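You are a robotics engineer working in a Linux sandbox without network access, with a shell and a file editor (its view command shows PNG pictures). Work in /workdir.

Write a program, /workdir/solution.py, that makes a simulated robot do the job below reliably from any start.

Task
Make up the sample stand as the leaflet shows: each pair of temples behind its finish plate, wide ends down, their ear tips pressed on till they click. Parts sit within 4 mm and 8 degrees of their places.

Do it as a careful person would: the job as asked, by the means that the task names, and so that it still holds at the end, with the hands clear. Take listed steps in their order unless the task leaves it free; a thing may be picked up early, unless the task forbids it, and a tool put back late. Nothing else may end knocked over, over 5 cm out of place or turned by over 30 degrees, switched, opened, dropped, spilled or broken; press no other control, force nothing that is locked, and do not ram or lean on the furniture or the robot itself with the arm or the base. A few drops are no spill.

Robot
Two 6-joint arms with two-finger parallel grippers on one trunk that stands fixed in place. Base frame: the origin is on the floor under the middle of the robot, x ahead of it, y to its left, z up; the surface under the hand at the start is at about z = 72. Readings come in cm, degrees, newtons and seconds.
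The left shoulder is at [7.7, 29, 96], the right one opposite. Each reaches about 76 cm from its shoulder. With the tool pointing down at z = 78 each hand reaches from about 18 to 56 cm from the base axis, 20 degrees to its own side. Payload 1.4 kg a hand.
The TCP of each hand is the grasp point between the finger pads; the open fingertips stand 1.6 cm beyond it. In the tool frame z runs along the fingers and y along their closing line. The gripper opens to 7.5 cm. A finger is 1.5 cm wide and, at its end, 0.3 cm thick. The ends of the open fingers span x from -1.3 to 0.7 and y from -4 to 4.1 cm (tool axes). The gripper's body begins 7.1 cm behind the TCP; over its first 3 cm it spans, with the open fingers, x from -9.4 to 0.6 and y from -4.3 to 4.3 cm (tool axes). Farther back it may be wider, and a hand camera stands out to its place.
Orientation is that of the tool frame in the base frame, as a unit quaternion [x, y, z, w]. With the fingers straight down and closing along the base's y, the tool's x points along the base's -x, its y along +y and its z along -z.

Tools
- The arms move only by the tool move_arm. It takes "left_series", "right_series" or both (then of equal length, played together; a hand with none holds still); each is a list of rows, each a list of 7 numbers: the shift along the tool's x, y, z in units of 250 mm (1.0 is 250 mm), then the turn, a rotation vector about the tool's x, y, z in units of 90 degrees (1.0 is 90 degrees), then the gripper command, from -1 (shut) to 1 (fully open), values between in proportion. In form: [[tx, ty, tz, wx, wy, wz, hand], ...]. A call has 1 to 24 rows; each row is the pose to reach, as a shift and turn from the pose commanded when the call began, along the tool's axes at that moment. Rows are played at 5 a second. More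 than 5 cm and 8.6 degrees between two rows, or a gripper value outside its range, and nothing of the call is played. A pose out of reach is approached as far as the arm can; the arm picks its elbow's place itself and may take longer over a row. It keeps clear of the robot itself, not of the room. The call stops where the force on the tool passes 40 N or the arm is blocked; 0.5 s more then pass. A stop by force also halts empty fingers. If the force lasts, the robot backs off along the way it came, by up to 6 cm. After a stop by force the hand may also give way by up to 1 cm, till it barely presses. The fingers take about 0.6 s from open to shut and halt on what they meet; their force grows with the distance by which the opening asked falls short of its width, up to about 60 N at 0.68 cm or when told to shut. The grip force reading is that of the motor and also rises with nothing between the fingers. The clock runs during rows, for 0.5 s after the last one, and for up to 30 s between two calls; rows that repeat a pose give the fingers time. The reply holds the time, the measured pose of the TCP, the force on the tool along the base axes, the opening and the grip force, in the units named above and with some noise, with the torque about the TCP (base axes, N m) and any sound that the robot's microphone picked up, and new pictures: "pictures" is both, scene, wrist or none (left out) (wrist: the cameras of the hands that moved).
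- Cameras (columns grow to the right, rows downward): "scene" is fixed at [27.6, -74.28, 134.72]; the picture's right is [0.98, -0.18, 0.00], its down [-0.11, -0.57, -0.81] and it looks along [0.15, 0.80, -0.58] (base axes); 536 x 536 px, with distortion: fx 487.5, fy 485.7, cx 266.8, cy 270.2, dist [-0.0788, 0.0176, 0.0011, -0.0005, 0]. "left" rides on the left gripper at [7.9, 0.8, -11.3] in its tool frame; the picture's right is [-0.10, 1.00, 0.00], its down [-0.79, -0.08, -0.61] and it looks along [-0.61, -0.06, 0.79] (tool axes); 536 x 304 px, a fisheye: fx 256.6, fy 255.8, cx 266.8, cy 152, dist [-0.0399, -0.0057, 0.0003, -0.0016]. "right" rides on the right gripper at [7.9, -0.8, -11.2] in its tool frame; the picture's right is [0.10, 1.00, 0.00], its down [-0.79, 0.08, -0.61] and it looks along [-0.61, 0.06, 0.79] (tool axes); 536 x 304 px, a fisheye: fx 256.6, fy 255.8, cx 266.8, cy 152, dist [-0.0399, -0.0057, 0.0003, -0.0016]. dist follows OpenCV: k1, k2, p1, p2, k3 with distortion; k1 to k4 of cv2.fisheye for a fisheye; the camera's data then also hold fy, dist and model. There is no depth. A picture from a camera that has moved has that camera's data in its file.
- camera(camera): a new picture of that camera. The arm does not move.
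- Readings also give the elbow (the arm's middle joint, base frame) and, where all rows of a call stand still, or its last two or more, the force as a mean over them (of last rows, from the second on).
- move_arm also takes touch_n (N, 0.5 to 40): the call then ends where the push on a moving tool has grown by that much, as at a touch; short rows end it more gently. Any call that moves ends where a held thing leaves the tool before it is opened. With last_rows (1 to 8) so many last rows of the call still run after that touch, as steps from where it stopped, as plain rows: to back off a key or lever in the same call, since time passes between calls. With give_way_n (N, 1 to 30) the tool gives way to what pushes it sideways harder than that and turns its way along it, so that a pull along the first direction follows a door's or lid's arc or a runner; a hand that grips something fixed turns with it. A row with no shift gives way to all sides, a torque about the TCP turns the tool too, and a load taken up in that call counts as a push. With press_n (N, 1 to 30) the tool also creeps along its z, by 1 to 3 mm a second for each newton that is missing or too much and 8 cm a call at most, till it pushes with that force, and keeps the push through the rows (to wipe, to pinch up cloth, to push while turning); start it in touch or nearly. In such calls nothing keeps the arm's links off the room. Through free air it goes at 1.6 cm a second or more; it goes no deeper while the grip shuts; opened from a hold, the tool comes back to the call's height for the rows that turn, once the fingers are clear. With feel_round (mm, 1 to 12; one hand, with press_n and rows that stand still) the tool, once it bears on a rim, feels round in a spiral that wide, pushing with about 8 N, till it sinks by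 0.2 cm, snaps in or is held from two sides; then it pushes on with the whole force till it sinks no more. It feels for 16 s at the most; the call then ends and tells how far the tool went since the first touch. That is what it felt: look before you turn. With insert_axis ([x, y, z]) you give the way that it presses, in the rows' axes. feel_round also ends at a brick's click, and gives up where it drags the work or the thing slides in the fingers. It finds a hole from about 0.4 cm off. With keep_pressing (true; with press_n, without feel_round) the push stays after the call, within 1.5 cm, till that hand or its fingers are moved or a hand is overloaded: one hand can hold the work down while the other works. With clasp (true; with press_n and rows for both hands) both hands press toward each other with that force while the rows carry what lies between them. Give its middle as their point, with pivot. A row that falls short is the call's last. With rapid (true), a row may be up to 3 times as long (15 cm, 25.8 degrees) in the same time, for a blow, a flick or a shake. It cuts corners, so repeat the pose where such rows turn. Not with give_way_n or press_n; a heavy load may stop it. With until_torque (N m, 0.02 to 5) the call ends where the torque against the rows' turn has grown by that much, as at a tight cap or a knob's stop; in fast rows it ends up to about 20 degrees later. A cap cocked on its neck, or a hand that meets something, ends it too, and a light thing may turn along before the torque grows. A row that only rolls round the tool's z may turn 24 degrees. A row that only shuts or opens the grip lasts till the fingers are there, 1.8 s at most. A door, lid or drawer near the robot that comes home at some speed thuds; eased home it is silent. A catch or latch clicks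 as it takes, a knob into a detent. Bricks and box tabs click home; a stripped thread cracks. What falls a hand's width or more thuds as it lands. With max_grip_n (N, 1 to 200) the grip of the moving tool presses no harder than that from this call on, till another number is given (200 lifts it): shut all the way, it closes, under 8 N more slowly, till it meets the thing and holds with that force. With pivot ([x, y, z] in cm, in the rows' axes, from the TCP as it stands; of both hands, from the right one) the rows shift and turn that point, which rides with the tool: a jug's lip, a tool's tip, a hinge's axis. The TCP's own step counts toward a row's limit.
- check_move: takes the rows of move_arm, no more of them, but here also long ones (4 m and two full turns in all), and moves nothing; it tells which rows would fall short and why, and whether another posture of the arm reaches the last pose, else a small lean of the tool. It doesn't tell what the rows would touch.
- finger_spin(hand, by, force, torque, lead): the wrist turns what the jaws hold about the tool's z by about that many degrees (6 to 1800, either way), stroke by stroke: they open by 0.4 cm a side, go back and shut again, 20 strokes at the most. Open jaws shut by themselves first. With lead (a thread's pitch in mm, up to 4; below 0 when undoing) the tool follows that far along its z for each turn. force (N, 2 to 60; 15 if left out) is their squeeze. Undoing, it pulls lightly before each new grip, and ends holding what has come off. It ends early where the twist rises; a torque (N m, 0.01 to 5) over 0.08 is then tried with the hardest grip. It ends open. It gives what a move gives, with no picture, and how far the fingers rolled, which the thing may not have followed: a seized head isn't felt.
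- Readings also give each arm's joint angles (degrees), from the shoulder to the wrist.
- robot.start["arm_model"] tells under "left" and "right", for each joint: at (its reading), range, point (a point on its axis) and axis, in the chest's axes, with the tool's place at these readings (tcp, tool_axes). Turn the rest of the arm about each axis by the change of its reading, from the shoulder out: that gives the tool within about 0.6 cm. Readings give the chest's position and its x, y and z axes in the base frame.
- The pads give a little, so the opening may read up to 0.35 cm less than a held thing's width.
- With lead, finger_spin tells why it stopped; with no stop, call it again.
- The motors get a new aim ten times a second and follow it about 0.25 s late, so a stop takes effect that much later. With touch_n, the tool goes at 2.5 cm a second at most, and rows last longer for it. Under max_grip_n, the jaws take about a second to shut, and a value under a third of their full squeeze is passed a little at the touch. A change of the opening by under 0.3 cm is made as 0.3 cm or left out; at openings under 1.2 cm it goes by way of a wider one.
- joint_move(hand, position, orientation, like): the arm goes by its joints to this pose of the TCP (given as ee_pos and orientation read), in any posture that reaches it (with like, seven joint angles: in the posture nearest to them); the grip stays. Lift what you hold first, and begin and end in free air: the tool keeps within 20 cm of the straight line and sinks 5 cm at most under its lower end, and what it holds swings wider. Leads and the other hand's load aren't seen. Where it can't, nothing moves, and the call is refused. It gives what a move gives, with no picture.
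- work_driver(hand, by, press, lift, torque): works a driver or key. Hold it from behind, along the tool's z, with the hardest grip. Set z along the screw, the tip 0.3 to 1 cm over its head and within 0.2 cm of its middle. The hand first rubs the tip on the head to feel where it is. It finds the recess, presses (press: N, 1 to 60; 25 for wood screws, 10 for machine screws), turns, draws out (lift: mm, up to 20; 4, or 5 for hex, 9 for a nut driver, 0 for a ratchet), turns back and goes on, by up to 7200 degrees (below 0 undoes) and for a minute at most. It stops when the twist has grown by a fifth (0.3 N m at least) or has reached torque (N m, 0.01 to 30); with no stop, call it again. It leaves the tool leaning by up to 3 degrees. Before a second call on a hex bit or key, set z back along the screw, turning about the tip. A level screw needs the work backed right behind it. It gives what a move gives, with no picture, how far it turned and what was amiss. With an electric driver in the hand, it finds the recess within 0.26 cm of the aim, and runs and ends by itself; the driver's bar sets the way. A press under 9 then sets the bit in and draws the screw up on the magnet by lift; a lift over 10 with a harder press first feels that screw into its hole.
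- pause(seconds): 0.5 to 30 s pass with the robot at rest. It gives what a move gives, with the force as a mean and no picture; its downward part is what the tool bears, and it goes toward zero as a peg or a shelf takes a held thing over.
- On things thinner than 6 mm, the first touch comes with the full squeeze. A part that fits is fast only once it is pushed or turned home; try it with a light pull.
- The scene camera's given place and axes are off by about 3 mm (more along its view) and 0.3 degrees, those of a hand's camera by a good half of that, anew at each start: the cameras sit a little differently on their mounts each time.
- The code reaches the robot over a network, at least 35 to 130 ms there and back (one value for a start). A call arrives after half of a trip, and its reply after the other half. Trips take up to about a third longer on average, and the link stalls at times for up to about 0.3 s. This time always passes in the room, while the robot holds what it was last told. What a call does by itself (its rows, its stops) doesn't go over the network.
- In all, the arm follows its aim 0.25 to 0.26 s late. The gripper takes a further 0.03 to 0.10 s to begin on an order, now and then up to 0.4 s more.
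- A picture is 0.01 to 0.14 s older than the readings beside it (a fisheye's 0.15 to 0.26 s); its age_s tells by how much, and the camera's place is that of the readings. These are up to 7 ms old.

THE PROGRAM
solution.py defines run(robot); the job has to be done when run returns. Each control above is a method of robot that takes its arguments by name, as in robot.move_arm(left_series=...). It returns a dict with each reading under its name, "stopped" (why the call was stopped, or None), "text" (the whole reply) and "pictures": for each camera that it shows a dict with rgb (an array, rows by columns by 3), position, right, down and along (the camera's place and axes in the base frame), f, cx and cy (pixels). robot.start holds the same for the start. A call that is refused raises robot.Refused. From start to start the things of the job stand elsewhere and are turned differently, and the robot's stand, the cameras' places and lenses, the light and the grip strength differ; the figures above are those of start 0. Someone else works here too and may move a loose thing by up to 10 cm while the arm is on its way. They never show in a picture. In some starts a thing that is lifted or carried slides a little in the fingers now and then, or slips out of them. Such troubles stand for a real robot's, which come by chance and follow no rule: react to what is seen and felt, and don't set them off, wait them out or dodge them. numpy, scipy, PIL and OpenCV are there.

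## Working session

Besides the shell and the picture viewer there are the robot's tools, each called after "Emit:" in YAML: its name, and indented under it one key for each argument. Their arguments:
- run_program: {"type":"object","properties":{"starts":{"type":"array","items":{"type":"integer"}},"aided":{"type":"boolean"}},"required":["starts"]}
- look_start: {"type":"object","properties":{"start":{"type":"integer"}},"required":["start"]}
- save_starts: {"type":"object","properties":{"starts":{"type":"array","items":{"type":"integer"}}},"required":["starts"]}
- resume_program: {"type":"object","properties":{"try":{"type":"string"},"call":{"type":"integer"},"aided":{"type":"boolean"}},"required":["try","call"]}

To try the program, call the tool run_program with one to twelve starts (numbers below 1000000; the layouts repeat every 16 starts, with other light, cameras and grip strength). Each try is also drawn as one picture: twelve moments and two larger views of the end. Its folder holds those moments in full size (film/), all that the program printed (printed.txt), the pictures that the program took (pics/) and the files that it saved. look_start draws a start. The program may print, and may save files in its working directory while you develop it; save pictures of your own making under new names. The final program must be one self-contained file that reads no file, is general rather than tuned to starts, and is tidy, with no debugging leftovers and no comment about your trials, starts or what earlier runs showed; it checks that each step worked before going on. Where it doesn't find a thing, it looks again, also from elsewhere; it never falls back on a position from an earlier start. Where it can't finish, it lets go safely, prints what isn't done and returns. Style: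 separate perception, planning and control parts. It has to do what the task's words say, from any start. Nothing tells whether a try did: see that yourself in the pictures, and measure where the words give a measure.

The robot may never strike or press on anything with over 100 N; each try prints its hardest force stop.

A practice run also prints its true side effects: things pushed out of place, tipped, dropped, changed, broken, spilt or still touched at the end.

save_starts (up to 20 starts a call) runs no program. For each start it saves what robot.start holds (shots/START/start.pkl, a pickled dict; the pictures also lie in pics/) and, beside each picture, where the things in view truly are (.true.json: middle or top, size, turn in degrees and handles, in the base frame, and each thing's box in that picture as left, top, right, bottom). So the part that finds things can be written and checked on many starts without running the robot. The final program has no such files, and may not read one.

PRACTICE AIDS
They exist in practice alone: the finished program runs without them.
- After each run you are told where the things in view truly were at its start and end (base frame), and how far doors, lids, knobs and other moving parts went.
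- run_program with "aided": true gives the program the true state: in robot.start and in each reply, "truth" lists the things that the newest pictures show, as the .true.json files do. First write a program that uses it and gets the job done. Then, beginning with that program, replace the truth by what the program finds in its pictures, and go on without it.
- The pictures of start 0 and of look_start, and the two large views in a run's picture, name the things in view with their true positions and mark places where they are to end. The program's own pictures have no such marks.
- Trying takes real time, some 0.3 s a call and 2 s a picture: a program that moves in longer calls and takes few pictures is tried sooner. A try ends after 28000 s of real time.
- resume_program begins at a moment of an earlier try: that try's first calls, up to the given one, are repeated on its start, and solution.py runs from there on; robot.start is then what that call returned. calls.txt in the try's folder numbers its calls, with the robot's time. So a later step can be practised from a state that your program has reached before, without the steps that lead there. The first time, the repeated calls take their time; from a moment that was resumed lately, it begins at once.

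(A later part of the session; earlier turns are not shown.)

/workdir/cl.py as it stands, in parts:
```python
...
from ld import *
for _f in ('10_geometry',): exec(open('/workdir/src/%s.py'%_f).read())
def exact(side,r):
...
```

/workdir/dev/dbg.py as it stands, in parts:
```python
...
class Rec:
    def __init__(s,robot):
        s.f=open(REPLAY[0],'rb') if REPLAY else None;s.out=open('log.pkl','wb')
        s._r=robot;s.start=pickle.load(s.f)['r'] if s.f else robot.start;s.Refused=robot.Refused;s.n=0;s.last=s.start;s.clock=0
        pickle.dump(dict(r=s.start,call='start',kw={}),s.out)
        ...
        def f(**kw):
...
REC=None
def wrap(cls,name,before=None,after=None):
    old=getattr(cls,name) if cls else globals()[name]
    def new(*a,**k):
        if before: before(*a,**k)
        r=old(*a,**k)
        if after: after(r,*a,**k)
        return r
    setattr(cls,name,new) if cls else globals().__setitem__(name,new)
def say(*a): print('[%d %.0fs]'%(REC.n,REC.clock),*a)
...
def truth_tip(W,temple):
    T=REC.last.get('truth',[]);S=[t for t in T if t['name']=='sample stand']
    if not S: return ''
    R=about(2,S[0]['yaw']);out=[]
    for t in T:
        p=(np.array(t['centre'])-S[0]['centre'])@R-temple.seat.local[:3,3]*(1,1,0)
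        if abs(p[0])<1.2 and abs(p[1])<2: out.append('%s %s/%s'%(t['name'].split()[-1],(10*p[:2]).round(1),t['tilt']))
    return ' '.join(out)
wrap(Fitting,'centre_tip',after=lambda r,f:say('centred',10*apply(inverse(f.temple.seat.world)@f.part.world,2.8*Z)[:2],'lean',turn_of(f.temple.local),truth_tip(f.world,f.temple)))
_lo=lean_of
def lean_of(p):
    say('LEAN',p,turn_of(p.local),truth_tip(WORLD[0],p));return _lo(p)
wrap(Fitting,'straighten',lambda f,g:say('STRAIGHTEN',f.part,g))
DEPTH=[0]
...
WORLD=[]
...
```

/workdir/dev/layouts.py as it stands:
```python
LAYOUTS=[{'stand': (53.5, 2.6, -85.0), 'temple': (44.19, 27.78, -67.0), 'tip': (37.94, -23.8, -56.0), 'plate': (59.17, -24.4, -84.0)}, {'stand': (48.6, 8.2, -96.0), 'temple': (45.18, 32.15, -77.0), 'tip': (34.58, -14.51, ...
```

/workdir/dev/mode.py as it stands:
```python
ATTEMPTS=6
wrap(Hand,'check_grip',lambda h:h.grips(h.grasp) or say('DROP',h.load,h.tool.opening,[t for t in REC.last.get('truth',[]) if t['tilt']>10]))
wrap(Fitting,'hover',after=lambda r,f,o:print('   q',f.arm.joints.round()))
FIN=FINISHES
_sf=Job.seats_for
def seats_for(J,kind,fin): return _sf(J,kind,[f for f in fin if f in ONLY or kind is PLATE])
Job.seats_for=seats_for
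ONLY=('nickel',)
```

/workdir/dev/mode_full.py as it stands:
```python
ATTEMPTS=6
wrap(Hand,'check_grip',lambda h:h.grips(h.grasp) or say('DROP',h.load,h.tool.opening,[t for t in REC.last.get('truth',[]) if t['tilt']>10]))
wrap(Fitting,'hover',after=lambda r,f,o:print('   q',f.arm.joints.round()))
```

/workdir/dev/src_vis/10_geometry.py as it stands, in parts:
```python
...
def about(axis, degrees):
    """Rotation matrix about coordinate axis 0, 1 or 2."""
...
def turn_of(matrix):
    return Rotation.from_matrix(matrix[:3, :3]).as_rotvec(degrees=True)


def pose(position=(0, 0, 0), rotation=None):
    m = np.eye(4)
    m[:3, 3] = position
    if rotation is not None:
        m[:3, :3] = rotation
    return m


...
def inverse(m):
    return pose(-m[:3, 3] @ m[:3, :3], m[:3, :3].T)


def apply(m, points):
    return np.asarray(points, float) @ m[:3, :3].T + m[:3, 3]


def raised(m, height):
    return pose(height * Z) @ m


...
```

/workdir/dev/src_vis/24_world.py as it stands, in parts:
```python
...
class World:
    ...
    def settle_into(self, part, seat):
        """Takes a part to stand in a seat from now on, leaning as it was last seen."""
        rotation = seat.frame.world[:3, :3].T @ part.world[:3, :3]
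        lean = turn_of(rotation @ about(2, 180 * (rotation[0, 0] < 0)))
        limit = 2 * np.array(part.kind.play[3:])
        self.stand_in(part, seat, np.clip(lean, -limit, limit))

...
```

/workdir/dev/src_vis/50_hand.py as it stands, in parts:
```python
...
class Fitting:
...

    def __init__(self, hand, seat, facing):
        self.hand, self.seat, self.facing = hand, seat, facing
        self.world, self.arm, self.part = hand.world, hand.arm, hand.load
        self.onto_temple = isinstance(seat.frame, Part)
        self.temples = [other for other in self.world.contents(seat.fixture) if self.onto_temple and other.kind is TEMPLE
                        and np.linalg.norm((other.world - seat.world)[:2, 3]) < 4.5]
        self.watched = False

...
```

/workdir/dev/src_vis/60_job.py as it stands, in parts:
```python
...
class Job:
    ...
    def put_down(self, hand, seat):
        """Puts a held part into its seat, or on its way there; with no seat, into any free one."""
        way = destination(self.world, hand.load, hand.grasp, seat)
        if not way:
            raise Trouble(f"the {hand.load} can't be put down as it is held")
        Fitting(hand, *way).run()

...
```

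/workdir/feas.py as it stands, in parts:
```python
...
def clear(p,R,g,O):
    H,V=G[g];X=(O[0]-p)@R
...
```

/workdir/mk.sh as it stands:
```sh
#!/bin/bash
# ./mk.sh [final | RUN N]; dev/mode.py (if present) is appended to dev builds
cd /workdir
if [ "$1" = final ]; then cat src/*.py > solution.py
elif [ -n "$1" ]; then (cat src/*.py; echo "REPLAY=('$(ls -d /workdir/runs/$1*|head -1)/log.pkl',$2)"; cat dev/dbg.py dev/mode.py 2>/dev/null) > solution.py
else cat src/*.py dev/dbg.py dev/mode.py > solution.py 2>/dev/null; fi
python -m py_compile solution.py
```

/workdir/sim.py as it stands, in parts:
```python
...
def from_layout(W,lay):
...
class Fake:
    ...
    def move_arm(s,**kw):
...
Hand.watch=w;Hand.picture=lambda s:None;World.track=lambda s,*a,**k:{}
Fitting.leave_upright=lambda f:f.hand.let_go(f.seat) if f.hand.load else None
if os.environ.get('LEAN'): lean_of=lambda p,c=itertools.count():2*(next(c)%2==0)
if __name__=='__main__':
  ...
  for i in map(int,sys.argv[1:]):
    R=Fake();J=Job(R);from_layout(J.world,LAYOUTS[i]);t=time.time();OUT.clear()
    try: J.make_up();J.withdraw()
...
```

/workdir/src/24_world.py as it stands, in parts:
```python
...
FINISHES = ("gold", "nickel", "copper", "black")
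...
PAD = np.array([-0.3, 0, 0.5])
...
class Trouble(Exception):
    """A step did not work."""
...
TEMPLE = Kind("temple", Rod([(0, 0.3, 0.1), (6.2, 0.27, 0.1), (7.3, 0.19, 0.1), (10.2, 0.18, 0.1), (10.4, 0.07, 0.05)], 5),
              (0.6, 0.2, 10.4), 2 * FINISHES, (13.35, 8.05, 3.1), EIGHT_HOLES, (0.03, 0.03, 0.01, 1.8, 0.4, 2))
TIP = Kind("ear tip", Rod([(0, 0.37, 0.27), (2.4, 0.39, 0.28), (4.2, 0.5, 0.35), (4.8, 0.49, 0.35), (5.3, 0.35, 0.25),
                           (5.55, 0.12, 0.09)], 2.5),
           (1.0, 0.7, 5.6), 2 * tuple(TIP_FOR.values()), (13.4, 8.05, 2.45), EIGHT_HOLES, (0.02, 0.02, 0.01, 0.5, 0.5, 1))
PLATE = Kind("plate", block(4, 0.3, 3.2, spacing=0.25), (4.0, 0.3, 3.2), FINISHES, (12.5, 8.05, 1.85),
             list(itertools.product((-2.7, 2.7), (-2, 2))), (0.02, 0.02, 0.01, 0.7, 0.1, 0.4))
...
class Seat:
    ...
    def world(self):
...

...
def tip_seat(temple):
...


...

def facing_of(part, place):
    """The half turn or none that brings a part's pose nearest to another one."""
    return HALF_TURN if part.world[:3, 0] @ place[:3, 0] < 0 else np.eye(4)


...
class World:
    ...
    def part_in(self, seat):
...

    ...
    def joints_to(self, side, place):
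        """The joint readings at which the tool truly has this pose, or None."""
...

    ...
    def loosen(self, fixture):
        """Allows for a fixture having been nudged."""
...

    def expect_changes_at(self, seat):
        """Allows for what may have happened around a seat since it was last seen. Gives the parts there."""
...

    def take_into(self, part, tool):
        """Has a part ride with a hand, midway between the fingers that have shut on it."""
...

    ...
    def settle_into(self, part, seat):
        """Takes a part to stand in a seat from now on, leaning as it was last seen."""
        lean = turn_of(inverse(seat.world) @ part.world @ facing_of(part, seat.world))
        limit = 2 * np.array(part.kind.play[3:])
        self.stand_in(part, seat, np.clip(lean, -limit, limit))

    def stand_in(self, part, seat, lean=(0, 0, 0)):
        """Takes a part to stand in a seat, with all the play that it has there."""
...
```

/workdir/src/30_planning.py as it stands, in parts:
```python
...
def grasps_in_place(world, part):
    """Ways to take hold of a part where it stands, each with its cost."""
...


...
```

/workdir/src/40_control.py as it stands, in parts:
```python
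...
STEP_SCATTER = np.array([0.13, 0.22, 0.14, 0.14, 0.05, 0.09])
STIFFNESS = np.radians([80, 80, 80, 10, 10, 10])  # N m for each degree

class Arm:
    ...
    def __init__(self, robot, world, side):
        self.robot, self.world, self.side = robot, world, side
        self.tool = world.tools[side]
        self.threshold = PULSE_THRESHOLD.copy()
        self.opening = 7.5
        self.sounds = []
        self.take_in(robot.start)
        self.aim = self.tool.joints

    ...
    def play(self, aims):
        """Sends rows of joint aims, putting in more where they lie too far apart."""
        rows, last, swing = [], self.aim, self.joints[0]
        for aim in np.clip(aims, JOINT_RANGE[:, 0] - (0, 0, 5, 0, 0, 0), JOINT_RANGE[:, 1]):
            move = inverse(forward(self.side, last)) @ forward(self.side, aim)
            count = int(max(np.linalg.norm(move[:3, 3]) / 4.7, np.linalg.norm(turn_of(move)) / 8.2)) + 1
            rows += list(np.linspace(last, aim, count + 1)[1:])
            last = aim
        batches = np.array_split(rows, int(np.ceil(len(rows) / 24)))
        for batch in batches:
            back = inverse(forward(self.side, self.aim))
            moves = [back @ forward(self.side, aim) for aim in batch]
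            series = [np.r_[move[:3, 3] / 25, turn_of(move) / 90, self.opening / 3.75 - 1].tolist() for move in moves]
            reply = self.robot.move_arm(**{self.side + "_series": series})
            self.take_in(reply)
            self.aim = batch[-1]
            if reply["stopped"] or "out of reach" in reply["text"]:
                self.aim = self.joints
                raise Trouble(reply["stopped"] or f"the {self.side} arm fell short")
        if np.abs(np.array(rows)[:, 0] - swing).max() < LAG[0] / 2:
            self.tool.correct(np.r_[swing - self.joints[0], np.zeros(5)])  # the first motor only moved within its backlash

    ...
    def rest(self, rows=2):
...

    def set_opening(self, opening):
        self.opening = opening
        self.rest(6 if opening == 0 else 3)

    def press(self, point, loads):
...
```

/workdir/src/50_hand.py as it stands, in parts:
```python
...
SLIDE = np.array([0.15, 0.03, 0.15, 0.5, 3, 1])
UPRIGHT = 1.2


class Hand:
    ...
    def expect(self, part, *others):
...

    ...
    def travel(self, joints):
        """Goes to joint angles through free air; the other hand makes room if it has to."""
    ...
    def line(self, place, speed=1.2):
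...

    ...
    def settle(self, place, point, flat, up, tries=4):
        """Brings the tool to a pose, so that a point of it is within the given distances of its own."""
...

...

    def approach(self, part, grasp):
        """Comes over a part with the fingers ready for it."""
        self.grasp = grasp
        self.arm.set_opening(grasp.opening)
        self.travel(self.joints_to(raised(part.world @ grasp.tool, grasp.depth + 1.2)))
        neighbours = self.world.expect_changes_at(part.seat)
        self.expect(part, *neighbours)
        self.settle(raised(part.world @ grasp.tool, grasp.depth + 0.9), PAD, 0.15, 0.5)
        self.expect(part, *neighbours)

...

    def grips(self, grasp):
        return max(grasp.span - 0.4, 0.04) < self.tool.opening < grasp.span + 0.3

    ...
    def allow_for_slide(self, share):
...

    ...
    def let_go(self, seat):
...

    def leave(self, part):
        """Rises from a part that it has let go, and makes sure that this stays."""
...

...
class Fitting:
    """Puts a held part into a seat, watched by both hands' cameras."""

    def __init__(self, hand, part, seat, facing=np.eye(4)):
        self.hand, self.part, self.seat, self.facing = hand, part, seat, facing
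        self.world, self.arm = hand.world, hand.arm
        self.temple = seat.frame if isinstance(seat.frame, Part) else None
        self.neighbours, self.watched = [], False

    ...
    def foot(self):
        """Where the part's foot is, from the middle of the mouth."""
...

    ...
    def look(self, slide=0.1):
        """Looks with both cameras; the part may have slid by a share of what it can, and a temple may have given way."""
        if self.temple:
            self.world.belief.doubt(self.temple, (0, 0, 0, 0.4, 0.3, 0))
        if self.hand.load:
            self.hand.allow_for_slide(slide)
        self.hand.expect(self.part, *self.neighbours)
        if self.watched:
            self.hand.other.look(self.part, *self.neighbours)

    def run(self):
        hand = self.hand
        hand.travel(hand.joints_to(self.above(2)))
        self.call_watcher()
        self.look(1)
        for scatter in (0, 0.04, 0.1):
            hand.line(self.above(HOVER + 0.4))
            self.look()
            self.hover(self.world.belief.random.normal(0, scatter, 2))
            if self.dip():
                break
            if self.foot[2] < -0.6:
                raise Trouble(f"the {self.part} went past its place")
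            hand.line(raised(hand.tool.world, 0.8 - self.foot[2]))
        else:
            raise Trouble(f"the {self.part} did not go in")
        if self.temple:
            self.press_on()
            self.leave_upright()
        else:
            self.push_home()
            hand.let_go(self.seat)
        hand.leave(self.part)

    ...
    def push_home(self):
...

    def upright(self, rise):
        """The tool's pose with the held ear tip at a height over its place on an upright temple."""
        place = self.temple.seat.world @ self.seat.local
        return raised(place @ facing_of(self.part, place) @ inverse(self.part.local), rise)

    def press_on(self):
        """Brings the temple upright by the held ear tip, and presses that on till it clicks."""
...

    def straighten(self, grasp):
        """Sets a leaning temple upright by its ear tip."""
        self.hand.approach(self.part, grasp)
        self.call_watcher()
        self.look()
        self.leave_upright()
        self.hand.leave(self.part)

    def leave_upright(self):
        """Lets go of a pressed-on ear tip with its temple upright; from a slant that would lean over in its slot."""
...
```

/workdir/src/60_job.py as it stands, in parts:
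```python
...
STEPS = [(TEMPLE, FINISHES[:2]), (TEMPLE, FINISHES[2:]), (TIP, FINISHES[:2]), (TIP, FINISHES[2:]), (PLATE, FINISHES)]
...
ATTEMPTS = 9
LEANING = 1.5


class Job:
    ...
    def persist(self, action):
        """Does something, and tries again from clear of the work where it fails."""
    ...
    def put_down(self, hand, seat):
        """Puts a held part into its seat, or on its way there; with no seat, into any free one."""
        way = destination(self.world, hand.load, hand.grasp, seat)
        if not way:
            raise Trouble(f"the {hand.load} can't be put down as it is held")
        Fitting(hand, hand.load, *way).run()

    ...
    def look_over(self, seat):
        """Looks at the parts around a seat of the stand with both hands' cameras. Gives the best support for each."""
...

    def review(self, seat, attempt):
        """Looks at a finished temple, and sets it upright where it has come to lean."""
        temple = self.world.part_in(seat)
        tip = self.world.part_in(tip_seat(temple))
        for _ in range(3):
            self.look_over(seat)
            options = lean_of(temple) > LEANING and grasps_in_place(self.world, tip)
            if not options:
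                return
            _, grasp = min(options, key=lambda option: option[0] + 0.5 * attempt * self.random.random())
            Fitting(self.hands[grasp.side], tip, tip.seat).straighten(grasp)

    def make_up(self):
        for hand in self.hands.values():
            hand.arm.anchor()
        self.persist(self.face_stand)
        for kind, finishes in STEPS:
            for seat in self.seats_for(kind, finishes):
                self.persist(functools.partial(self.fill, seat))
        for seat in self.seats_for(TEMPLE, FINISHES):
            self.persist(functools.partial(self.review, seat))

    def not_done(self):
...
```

```bash
cd /workdir && cat > ed.py <<'E'
def sub(path,a,b):
    s=open(path).read();assert s.count(a)==1,(path,s.count(a),a);open(path,'w').write(s.replace(a,b))
def cut(path,a,b,new=''):
    s=open(path).read();i=s.index(a);j=s.index(b,i) if b else len(s);open(path,'w').write(s[:i]+new+s[j:])
G,V,B,W,S,P,C,H,J=['src/%s.py'%n for n in '10_geometry 20_vision 22_belief 24_world 26_search 30_planning 40_control 50_hand 60_job'.split()]
D='dev/dbg.py'
E
python - <<'E'
from ed import *
cut(H,'\n    def straighten(self, grasp):',None)
cut(H,'    def approach(self, part, grasp):','    def grips(self','''    def reach_around(self, part, grasp, neighbours):
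        """Brings the open fingers around a part."""
        self.grasp = grasp
        self.arm.set_opening(grasp.opening)
        self.travel(self.joints_to(raised(part.world @ grasp.tool, grasp.depth + 1.2)))
        self.expect(part, *neighbours)
        self.settle(raised(part.world @ grasp.tool, grasp.depth + 0.9), PAD, 0.15, 0.5)
        self.expect(part, *neighbours)
        self.line(part.world @ grasp.tool)
        for _ in range(4):
            self.expect(*part.stack)
            miss = np.abs(apply(inverse(part.world), apply(self.tool.world, PAD)) - apply(grasp.tool, PAD))
            if (miss < (0.15, 0.15, 0.22)).all():
                break
            self.settle(part.world @ grasp.tool, PAD, 0.08, 0.15)

    def shut_on(self, part, force=FULL_GRIP):
        self.arm.set_opening(0, force)
        if not self.grips(self.grasp):
            self.arm.set_opening(self.grasp.opening)
            raise Trouble(f"the fingers missed the {part}")

    def pick(self, part, grasp):
        """Takes a part out of its seat."""
        seat = part.seat
        self.reach_around(part, grasp, self.world.expect_changes_at(seat))
        self.shut_on(part)
        self.load = part
        self.world.take_into(part, self.tool)
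        self.other.vantages.clear()
        self.line(raised(self.tool.world, seat.depth + 2.1), 1)
        self.world.loosen(seat.fixture)
        self.allow_for_slide(1)
        self.expect(part)

    def straighten(self, tip, grasp):
        """Sets a leaning temple upright: holds its ear tip so lightly that this can swivel, and shifts it over the foot."""
        temple = tip.parent
        self.reach_around(tip, grasp, [temple])
        lever = apply(inverse(temple.world) @ self.tool.world, PAD)[2] * Z
        shift = 1.08 * (temple.seat.world - temple.world)[:3, :3] @ lever
        self.shut_on(tip, LIGHT_GRIP)
        try:
            self.settle(pose(shift + 0.05 * Z) @ self.tool.world, PAD, 0.05, 0.15, 6)
        finally:
            self.arm.set_opening(grasp.opening)
        self.world.stand_in(temple, temple.seat)
        self.leave(tip)

''')
sub(H,'''            self.press_on()
            self.leave_upright()
        else:
            self.push_home()
            hand.let_go(self.seat)
''','''            self.press_on()
        else:
            self.push_home()
        hand.let_go(self.seat)
''')
sub(H,'UPRIGHT = 1.2\n','')
sub(H,'''        place = self.temple.seat.world @ self.seat.local
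        return raised(place @ facing_of(self.part, place) @ inverse(self.part.local), rise)
''','''        return raised(self.temple.seat.world @ self.seat.local @ self.facing @ inverse(self.part.local), rise)
''')
sub(H,'''    def __init__(self, hand, part, seat, facing=np.eye(4)):
        self.hand, self.part, self.seat, self.facing = hand, part, seat, facing
        self.world, self.arm = hand.world, hand.arm
''','''    def __init__(self, hand, seat, facing):
        self.hand, self.seat, self.facing = hand, seat, facing
        self.world, self.arm, self.part = hand.world, hand.arm, hand.load
''')
sub(H,'''        if self.hand.load:
            self.hand.allow_for_slide(slide)
''','''        self.hand.allow_for_slide(slide)
''')
sub(J,"Fitting(hand, hand.load, *way)","Fitting(hand, *way)")
cut(J,'    def review(self','    def make_up','''    def review(self, seat, attempt):
        """Looks at a finished temple, and sets it upright if it leans in its slot. Tells whether it stood well."""
        temple = self.world.part_in(seat)
        tip = self.world.part_in(tip_seat(temple))
        self.look_over(seat)
        options = lean_of(temple) > LEANING and grasps_in_place(self.world, tip)
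        if options:
            _, grasp = min(options, key=lambda option: option[0] + 0.5 * attempt * self.random.random())
            self.hands[grasp.side].straighten(tip, grasp)
        return not options

''')
sub(J,'''        for seat in self.seats_for(TEMPLE, FINISHES):
            self.persist(functools.partial(self.review, seat))
''','''        for _ in range(REVIEWS):
            if all([self.persist(functools.partial(self.review, seat)) for seat in self.seats_for(TEMPLE, FINISHES)]):
                return
''')
sub(J,"LEANING = 1.5\n","REVIEWS = 6\nLEANING = 1.4\n")
sub(C,"STIFFNESS =","FULL_GRIP, LIGHT_GRIP = 200, 2  # N\nSTIFFNESS =")
sub(C,"        self.opening = 7.5\n","        self.opening, self.grip_force = 7.5, FULL_GRIP\n")
sub(C,'self.robot.move_arm(**{self.side + "_series": series})','self.robot.move_arm(**{self.side + "_series": series}, max_grip_n=self.grip_force)')
sub(C,'''    def set_opening(self, opening):
        self.opening = opening
        self.rest(6 if opening == 0 else 3)
''','''    def set_opening(self, opening, force=FULL_GRIP):
        self.opening, self.grip_force = opening, force
        self.rest(3 if opening else 6 if force == FULL_GRIP else 12)
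''')
cut(W,'\n\ndef facing_of','\n\ndef lean_of')
sub(W,'''        lean = turn_of(inverse(seat.world) @ part.world @ facing_of(part, seat.world))
''','''        rotation = seat.frame.world[:3, :3].T @ part.world[:3, :3]
        lean = turn_of(rotation @ about(2, 180 * (rotation[0, 0] < 0)))
''')
cut(D,"wrap(Fitting,'centre_tip'","_lo=lean_of")
sub(D,"wrap(Fitting,'straighten',lambda f,g:say('STRAIGHTEN',f.part,g))","""wrap(Hand,'straighten',lambda h,t,g:say('STRAIGHTEN',t,g),lambda r,h,t,g:say('left',turn_of(t.parent.local),truth_tip(h.world,t.parent)))
def _so(r,a,o,f=200):
    W=WORLD[0];T=[p for p in W.parts if p.kind is TIP and isinstance(p.parent,Part) and np.linalg.norm(apply(p.world,3*Z)-a.tool.world[:3,3])<2.5]
    if T and len([p for p in W.parts if p.kind is PLATE and p.parent is W.stand])>=globals().get('NPL',4): say('   jaws',o,f,'w',REC.last[a.side+'_grip_width'],REC.last[a.side+'_grip_force'],'pad',10*apply(inverse(T[0].parent.seat.world)@a.tool.world,PAD),'lean',turn_of(T[0].parent.local)[:2],truth_tip(W,T[0].parent))
wrap(Arm,'set_opening',after=_so)""")
sub('sim.py',"Fitting.leave_upright=lambda f:f.hand.let_go(f.seat) if f.hand.load else None\n","")
sub('sim.py',"    R=Fake();J=Job(R);from_layout(J.world,LAYOUTS[i]);","    R=Fake();J=Job(R);from_layout(J.world,LAYOUTS[i]);J.world.stand.local[0,3]-=float(os.environ.get('PULL',0));REVIEWS=int(os.environ.get('LEAN',0));")
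E
cat dev/mode_full.py > dev/mode.py; cat >> dev/mode.py <<'E'
_sf=Job.seats_for
def seats_for(J,kind,fin): return _sf(J,kind,[f for f in fin if f in ONLY])
Job.seats_for=seats_for
ONLY=('nickel',);NPL=0;STEPS=STEPS[:4];Job.face_stand=lambda J,a:None;REVIEWS=4
E
./mk.sh; (python sim.py 15 8 > /tmp/a.log 2>&1 &) ; PULL=4 python sim.py 15 8; sleep 20; cat /tmp/a.log
```

```text
15 cpu 64 sim 770 goR90/44/1:8.5 niR90/52/1:3.1 coR90/44/1:2.5 blR90/40/1:2.4 niL90/52/5:2.0|72 niL90/40/4:3.6|56 goL90/44/5:1.9|72 goL90/36/4:2.6|60 blL90/68/5:4.4|52 blL90/60/2:8.5|51 coL90/56/5:2.5|60 coL90/52/5:2.3|63 brL90/56/2:2.7|88 brR90/20/2:8.0|114 brL90/56/2:2.7|85 blL90/52/2:2.8|72 blR90/64/2:3.8|58 grL90/56/2:2.4|63 grR90/52/2:2.8|61 reR90/52/2:2.2|72 reR90/48/2:2.0|73 goR90/44/1:8.5|73 goL90/48/1:2.0|100 niR90/52/1:3.1|60 coR90/44/1:1.9|73 blR90/40/1:1.7|85
8 cpu 104 sim 748 goR90/52/1:2.9 niR90/44/1:2.5 coR90/48/1:2.7 blR90/40/1:2.5 niL90/56/5:2.7|64 niL90/44/2:4.9|50 goL90/48/5:2.0|73 goL90/36/4:2.6|59 blL90/60/5:9.3|54 blR90/44/5:1.8|78 blL90/20/2:13.7|94 blR90/60/2:8.4|95 coR90/56/5:3.2|87 coL90/60/5:3.6|54 brR90/64/2:3.9|50 brR90/56/2:4.2|46 blR90/60/2:2.8|67 blR90/52/2:2.7|61 grR90/52/2:2.2|70 grR90/48/2:2.2|69 reR90/48/2:2.0|74 reR90/44/2:1.9|70 goR90/52/1:2.9|66 niR90/44/1:2.5|74 coR90/48/1:2.1|93 blR90/40/1:1.8|92
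15 cpu 88 sim 814 goR90/52/1:9.0 niR90/52/1:5.4 coR90/52/1:2.8 blR90/40/1:2.5 niL90/56/5:2.7|62 niL90/48/2:5.6|51 goL90/52/5:2.2|69 goL90/44/2:4.5|55 blL90/72/5:9.6|34 blL90/24/4:10.3|96 blL90/68/5:5.1|45 coL90/64/5:3.7|54 coL90/60/5:3.3|58 brL90/56/2:2.7|73 brR90/20/2:8.1|114 brL90/60/2:2.8|76 blL90/56/2:3.3|63 blL90/68/2:7.0|75 grL90/64/2:3.0|60 grR90/56/2:3.9|50 reR90/56/2:2.6|63 reR90/56/2:2.3|70 goR90/52/1:9.0|70 goL90/52/1:2.2|92 niR90/52/1:5.4|39 coR90/48/1:2.2|64 blR90/40/1:1.8|70
8 cpu 96 sim 793 goR90/56/1:3.5 niR90/48/1:2.7 coR90/48/1:2.7 blR90/40/1:2.5 niL90/64/5:3.8|58 niL90/52/2:7.0|46 goL90/52/5:2.4|63 goL90/44/2:4.6|54 blL90/68/5:11.2|46 blR90/52/5:2.3|74 blL90/20/2:10.2|94 blR90/68/5:4.9|90 coR90/56/5:2.7|72 coL90/68/5:5.0|46 brR90/68/2:8.4|35 brR90/20/2:10.2|105 brR90/64/2:4.8|42 blR90/64/2:3.4|57 blR90/56/2:3.9|50 grR90/60/2:2.6|68 grR90/52/2:2.9|58 reR90/56/2:2.3|72 reR90/52/2:2.2|68 goR90/56/1:3.5|57 niR90/48/1:2.7|66 coR90/48/1:2.1|80 blR90/40/1:1.8|77
```

Emit:
run_program:
  starts: [64,70,72,75]
  aided: true

```text
start 64: the program ran to its end; ended at 637 s after 414 calls; force stops 0; side effects: none; picture: runs/029_start64/film.png
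truly, at the start (base frame, cm): sample stand middle [53.5, 2.6, 73.9], turned -85.0 degrees; gold finish plate middle [60.9, -21.5, 74.8], turned -84.0 degrees; gold temple middle [45.3, 30.0, 78.4], turned -67.0 degrees; gold temple middle [42.9, 25.5, 78.4], turned -67.0 degrees; nickel finish plate middle [56.9, -21.9, 74.8], turned -84.0 degrees; nickel temple middle [40.7, 31.5, 78.4], turned -67.0 degrees; nickel temple middle [47.8, 24.1, 78.4], turned -67.0 degrees; copper finish plate middle [61.4, -26.9, 74.8], turned -84.0 degrees; copper temple middle [44.1, 22.5, 78.4], turned -67.0 degrees; copper temple middle [44.1, 32.9, 78.4], turned -67.0 degrees; black finish plate middle [57.5, -27.3, 74.8], turned -84.0 degrees; black temple middle [46.6, 27.1, 78.4], turned -67.0 degrees; black temple middle [42.0, 28.6, 78.4], turned -67.0 degrees; brown ear tip middle [35.4, -23.6, 76.0], turned -56.0 degrees; brown ear tip middle [40.5, -24.0, 76.0], turned -56.0 degrees; blue ear tip middle [36.9, -18.7, 76.0], turned -56.0 degrees
truly, at the end (base frame, cm): sample stand middle [53.5, 2.6, 73.9], turned -85.0 degrees; gold finish plate middle [60.9, -21.5, 74.8], turned -84.0 degrees; gold temple middle [45.3, 30.0, 78.4], turned -67.0 degrees; gold temple middle [42.9, 25.5, 78.4], turned -67.0 degrees; nickel finish plate middle [56.9, -21.9, 74.8], turned -84.0 degrees; nickel temple middle [55.7, 4.8, 79.2], turned -85.0 degrees; nickel temple middle [55.9, 8.0, 79.2], turned -85.0 degrees; copper finish plate middle [61.4, -26.9, 74.8], turned -84.0 degrees; copper temple middle [44.1, 22.5, 78.4], turned -67.0 degrees; copper temple middle [44.1, 32.9, 78.4], turned -67.0 degrees; black finish plate middle [57.5, -27.3, 74.8], turned -84.0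 degrees; black temple middle [46.6, 27.1, 78.4], turned -67.0 degrees; black temple middle [42.0, 28.6, 78.4], turned -67.0 degrees; brown ear tip middle [35.4, -23.6, 76.0], turned -56.0 degrees; brown ear tip middle [40.5, -24.0, 76.0], turned -56.0 degrees; blue ear tip middle [55.4, 4.8, 84.4], turned -85.0 degrees

start 70: the program ran to its end; ended at 595 s after 359 calls; force stops 0; side effects: none; picture: runs/029_start70/film.png
truly, at the start (base frame, cm): sample stand middle [41.4, 1.5, 73.9], turned 163.0 degrees; gold finish plate middle [53.1, -15.8, 74.8], turned -90.0 degrees; gold temple middle [51.1, 25.8, 78.4], turned -94.0 degrees; gold temple middle [46.9, 22.8, 78.4], turned -94.0 degrees; nickel finish plate middle [49.1, -15.8, 74.8], turned -90.0 degrees; nickel temple middle [47.7, 29.2, 78.4], turned -94.0 degrees; nickel temple middle [50.7, 19.4, 78.4], turned -94.0 degrees; copper finish plate middle [53.1, -21.2, 74.8], turned -90.0 degrees; copper temple middle [46.7, 19.6, 78.4], turned -94.0 degrees; copper temple middle [51.3, 29.0, 78.4], turned -94.0 degrees; black finish plate middle [49.1, -21.2, 74.8], turned -90.0 degrees; black temple middle [50.9, 22.6, 78.4], turned -94.0 degrees; black temple middle [47.5, 26.0, 78.4], turned -94.0 degrees; brown ear tip middle [35.3, -16.1, 76.0], turned -78.0 degrees; brown ear tip middle [39.9, -18.4, 76.0], turned -78.0 degrees; blue ear tip middle [38.5, -12.2, 76.0], turned -78.0 degrees
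truly, at the end (base frame, cm): sample stand middle [41.4, 1.5, 73.9], turned 163.0 degrees; gold finish plate middle [53.1, -15.8, 74.8], turned -90.0 degrees; gold temple middle [51.1, 25.8, 78.4], turned -94.0 degrees; gold temple middle [46.9, 22.8, 78.4], turned -94.0 degrees; nickel finish plate middle [49.1, -15.8, 74.8], turned -90.0 degrees; nickel temple middle [45.8, -2.3, 79.2], turned -17.0 degrees; nickel temple middle [42.7, -1.4, 79.2], turned 163.0 degrees; copper finish plate middle [53.1, -21.2, 74.8], turned -90.0 degrees; copper temple middle [46.7, 19.6, 78.4], turned -94.0 degrees; copper temple middle [51.3, 29.0, 78.4], turned -94.0 degrees; black finish plate middle [49.1, -21.2, 74.8], turned -90.0 degrees; black temple middle [50.9, 22.6, 78.4], turned -94.0 degrees; black temple middle [47.5, 26.0, 78.4], turned -94.0 degrees; brown ear tip middle [35.3, -16.1, 76.0], turned -78.0 degrees; brown ear tip middle [39.9, -18.4, 76.0], turned -78.0 degrees; blue ear tip middle [45.8, -2.0, 84.4], turned -17.0 degrees

start 72: the program ran to its end; ended at 524 s after 379 calls; force stops 0; side effects: none; picture: runs/029_start72/film.png
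truly, at the start (base frame, cm): sample stand middle [63.2, -2.8, 73.9], turned -85.0 degrees; gold finish plate middle [66.8, -26.3, 74.8], turned -71.0 degrees; gold temple middle [51.5, 22.8, 78.4], turned -86.0 degrees; gold temple middle [47.7, 19.4, 78.4], turned -86.0 degrees; nickel finish plate middle [63.1, -27.7, 74.8], turned -71.0 degrees; nickel temple middle [47.7, 25.8, 78.4], turned -86.0 degrees; nickel temple middle [51.9, 16.4, 78.4], turned -86.0 degrees; copper finish plate middle [68.6, -31.4, 74.8], turned -71.0 degrees; copper temple middle [47.9, 16.2, 78.4], turned -86.0 degrees; copper temple middle [51.3, 26.0, 78.4], turned -86.0 degrees; black finish plate middle [64.9, -32.8, 74.8], turned -71.0 degrees; black temple middle [51.7, 19.6, 78.4], turned -86.0 degrees; black temple middle [47.9, 22.6, 78.4], turned -86.0 degrees; brown ear tip middle [45.4, -17.1, 76.0], turned -67.0 degrees; brown ear tip middle [50.4, -18.5, 76.0], turned -67.0 degrees; blue ear tip middle [47.9, -12.6, 76.0], turned -67.0 degrees
truly, at the end (base frame, cm): sample stand middle [63.2, -2.8, 73.9], turned -85.0 degrees; gold finish plate middle [66.8, -26.3, 74.8], turned -71.0 degrees; gold temple middle [51.5, 22.8, 78.4], turned -86.0 degrees; nickel finish plate middle [63.1, -27.7, 74.8], turned -71.0 degrees; nickel temple middle [65.7, -0.6, 79.2], turned -85.0 degrees; nickel temple middle [65.1, 2.4, 79.2], turned -85.0 degrees; copper finish plate middle [68.6, -31.4, 74.8], turned -71.0 degrees; copper temple middle [47.9, 16.2, 78.4], turned -86.0 degrees; copper temple middle [51.3, 26.0, 78.4], turned -86.0 degrees; black finish plate middle [64.9, -32.8, 74.8], turned -71.0 degrees; black temple middle [51.7, 19.6, 78.4], turned -86.0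 degrees; black temple middle [47.9, 22.6, 78.4], turned -86.0 degrees; brown ear tip middle [45.4, -17.1, 76.0], turned -67.0 degrees; brown ear tip middle [50.4, -18.5, 76.0], turned -67.0 degrees; blue ear tip middle [47.9, -12.6, 76.0], turned -67.0 degrees; blue ear tip middle [47.9, -23.1, 76.0], turned -67.0 degrees
Giving up: too many attempts failed
Not done: gold temple, gold temple, gold plate, nickel plate, copper temple, copper temple, copper plate, black temple, black temple, black plate, blue ear tip, green ear tip, red ear tip, brown ear tip, brown ear tip, red ear tip, green ear tip, blue ear tip

start 75: the program ran to its end; ended at 527 s after 327 calls; force stops 0; side effects: none; picture: runs/029_start75/film.png
truly, at the start (base frame, cm): sample stand middle [43.9, -3.6, 73.9], turned -83.0 degrees; gold finish plate middle [48.1, -26.6, 74.8], turned -92.0 degrees; gold temple middle [40.4, 24.3, 78.4], turned -101.0 degrees; gold temple middle [35.9, 21.9, 78.4], turned -101.0 degrees; nickel finish plate middle [44.1, -26.5, 74.8], turned -92.0 degrees; nickel temple middle [37.5, 28.1, 78.4], turned -101.0 degrees; nickel temple middle [39.2, 18.0, 78.4], turned -101.0 degrees; copper finish plate middle [47.9, -32.0, 74.8], turned -92.0 degrees; copper temple middle [35.3, 18.7, 78.4], turned -101.0 degrees; copper temple middle [41.0, 27.4, 78.4], turned -101.0 degrees; black finish plate middle [43.9, -31.9, 74.8], turned -92.0 degrees; black temple middle [39.8, 21.1, 78.4], turned -101.0 degrees; black temple middle [36.9, 25.0, 78.4], turned -101.0 degrees; brown ear tip middle [25.8, -18.4, 76.0], turned -61.0 degrees; brown ear tip middle [30.8, -19.2, 76.0], turned -61.0 degrees; blue ear tip middle [27.7, -13.6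, 76.0], turned -61.0 degrees
truly, at the end (base frame, cm): sample stand middle [43.9, -3.6, 73.9], turned -83.0 degrees; gold finish plate middle [48.1, -26.6, 74.8], turned -92.0 degrees; gold temple middle [40.4, 24.3, 78.4], turned -101.0 degrees; gold temple middle [35.9, 21.9, 78.4], turned -101.0 degrees; nickel finish plate middle [44.1, -26.5, 74.8], turned -92.0 degrees; nickel temple middle [46.1, 1.9, 79.2], turned -83.0 degrees; nickel temple middle [46.2, -1.3, 79.2], turned -83.0 degrees; copper finish plate middle [47.9, -32.0, 74.8], turned -92.0 degrees; copper temple middle [35.3, 18.7, 78.4], turned -101.0 degrees; copper temple middle [41.0, 27.4, 78.4], turned -101.0 degrees; black finish plate middle [43.9, -31.9, 74.8], turned -92.0 degrees; black temple middle [39.8, 21.1, 78.4], turned -101.0 degrees; black temple middle [36.9, 25.0, 78.4], turned -101.0 degrees; brown ear tip middle [25.8, -18.4, 76.0], turned -61.0 degrees; brown ear tip middle [30.8, -19.2, 76.0], turned -61.0 degrees; blue ear tip middle [46.4, 1.9, 84.4], turned -83.0 degrees
```

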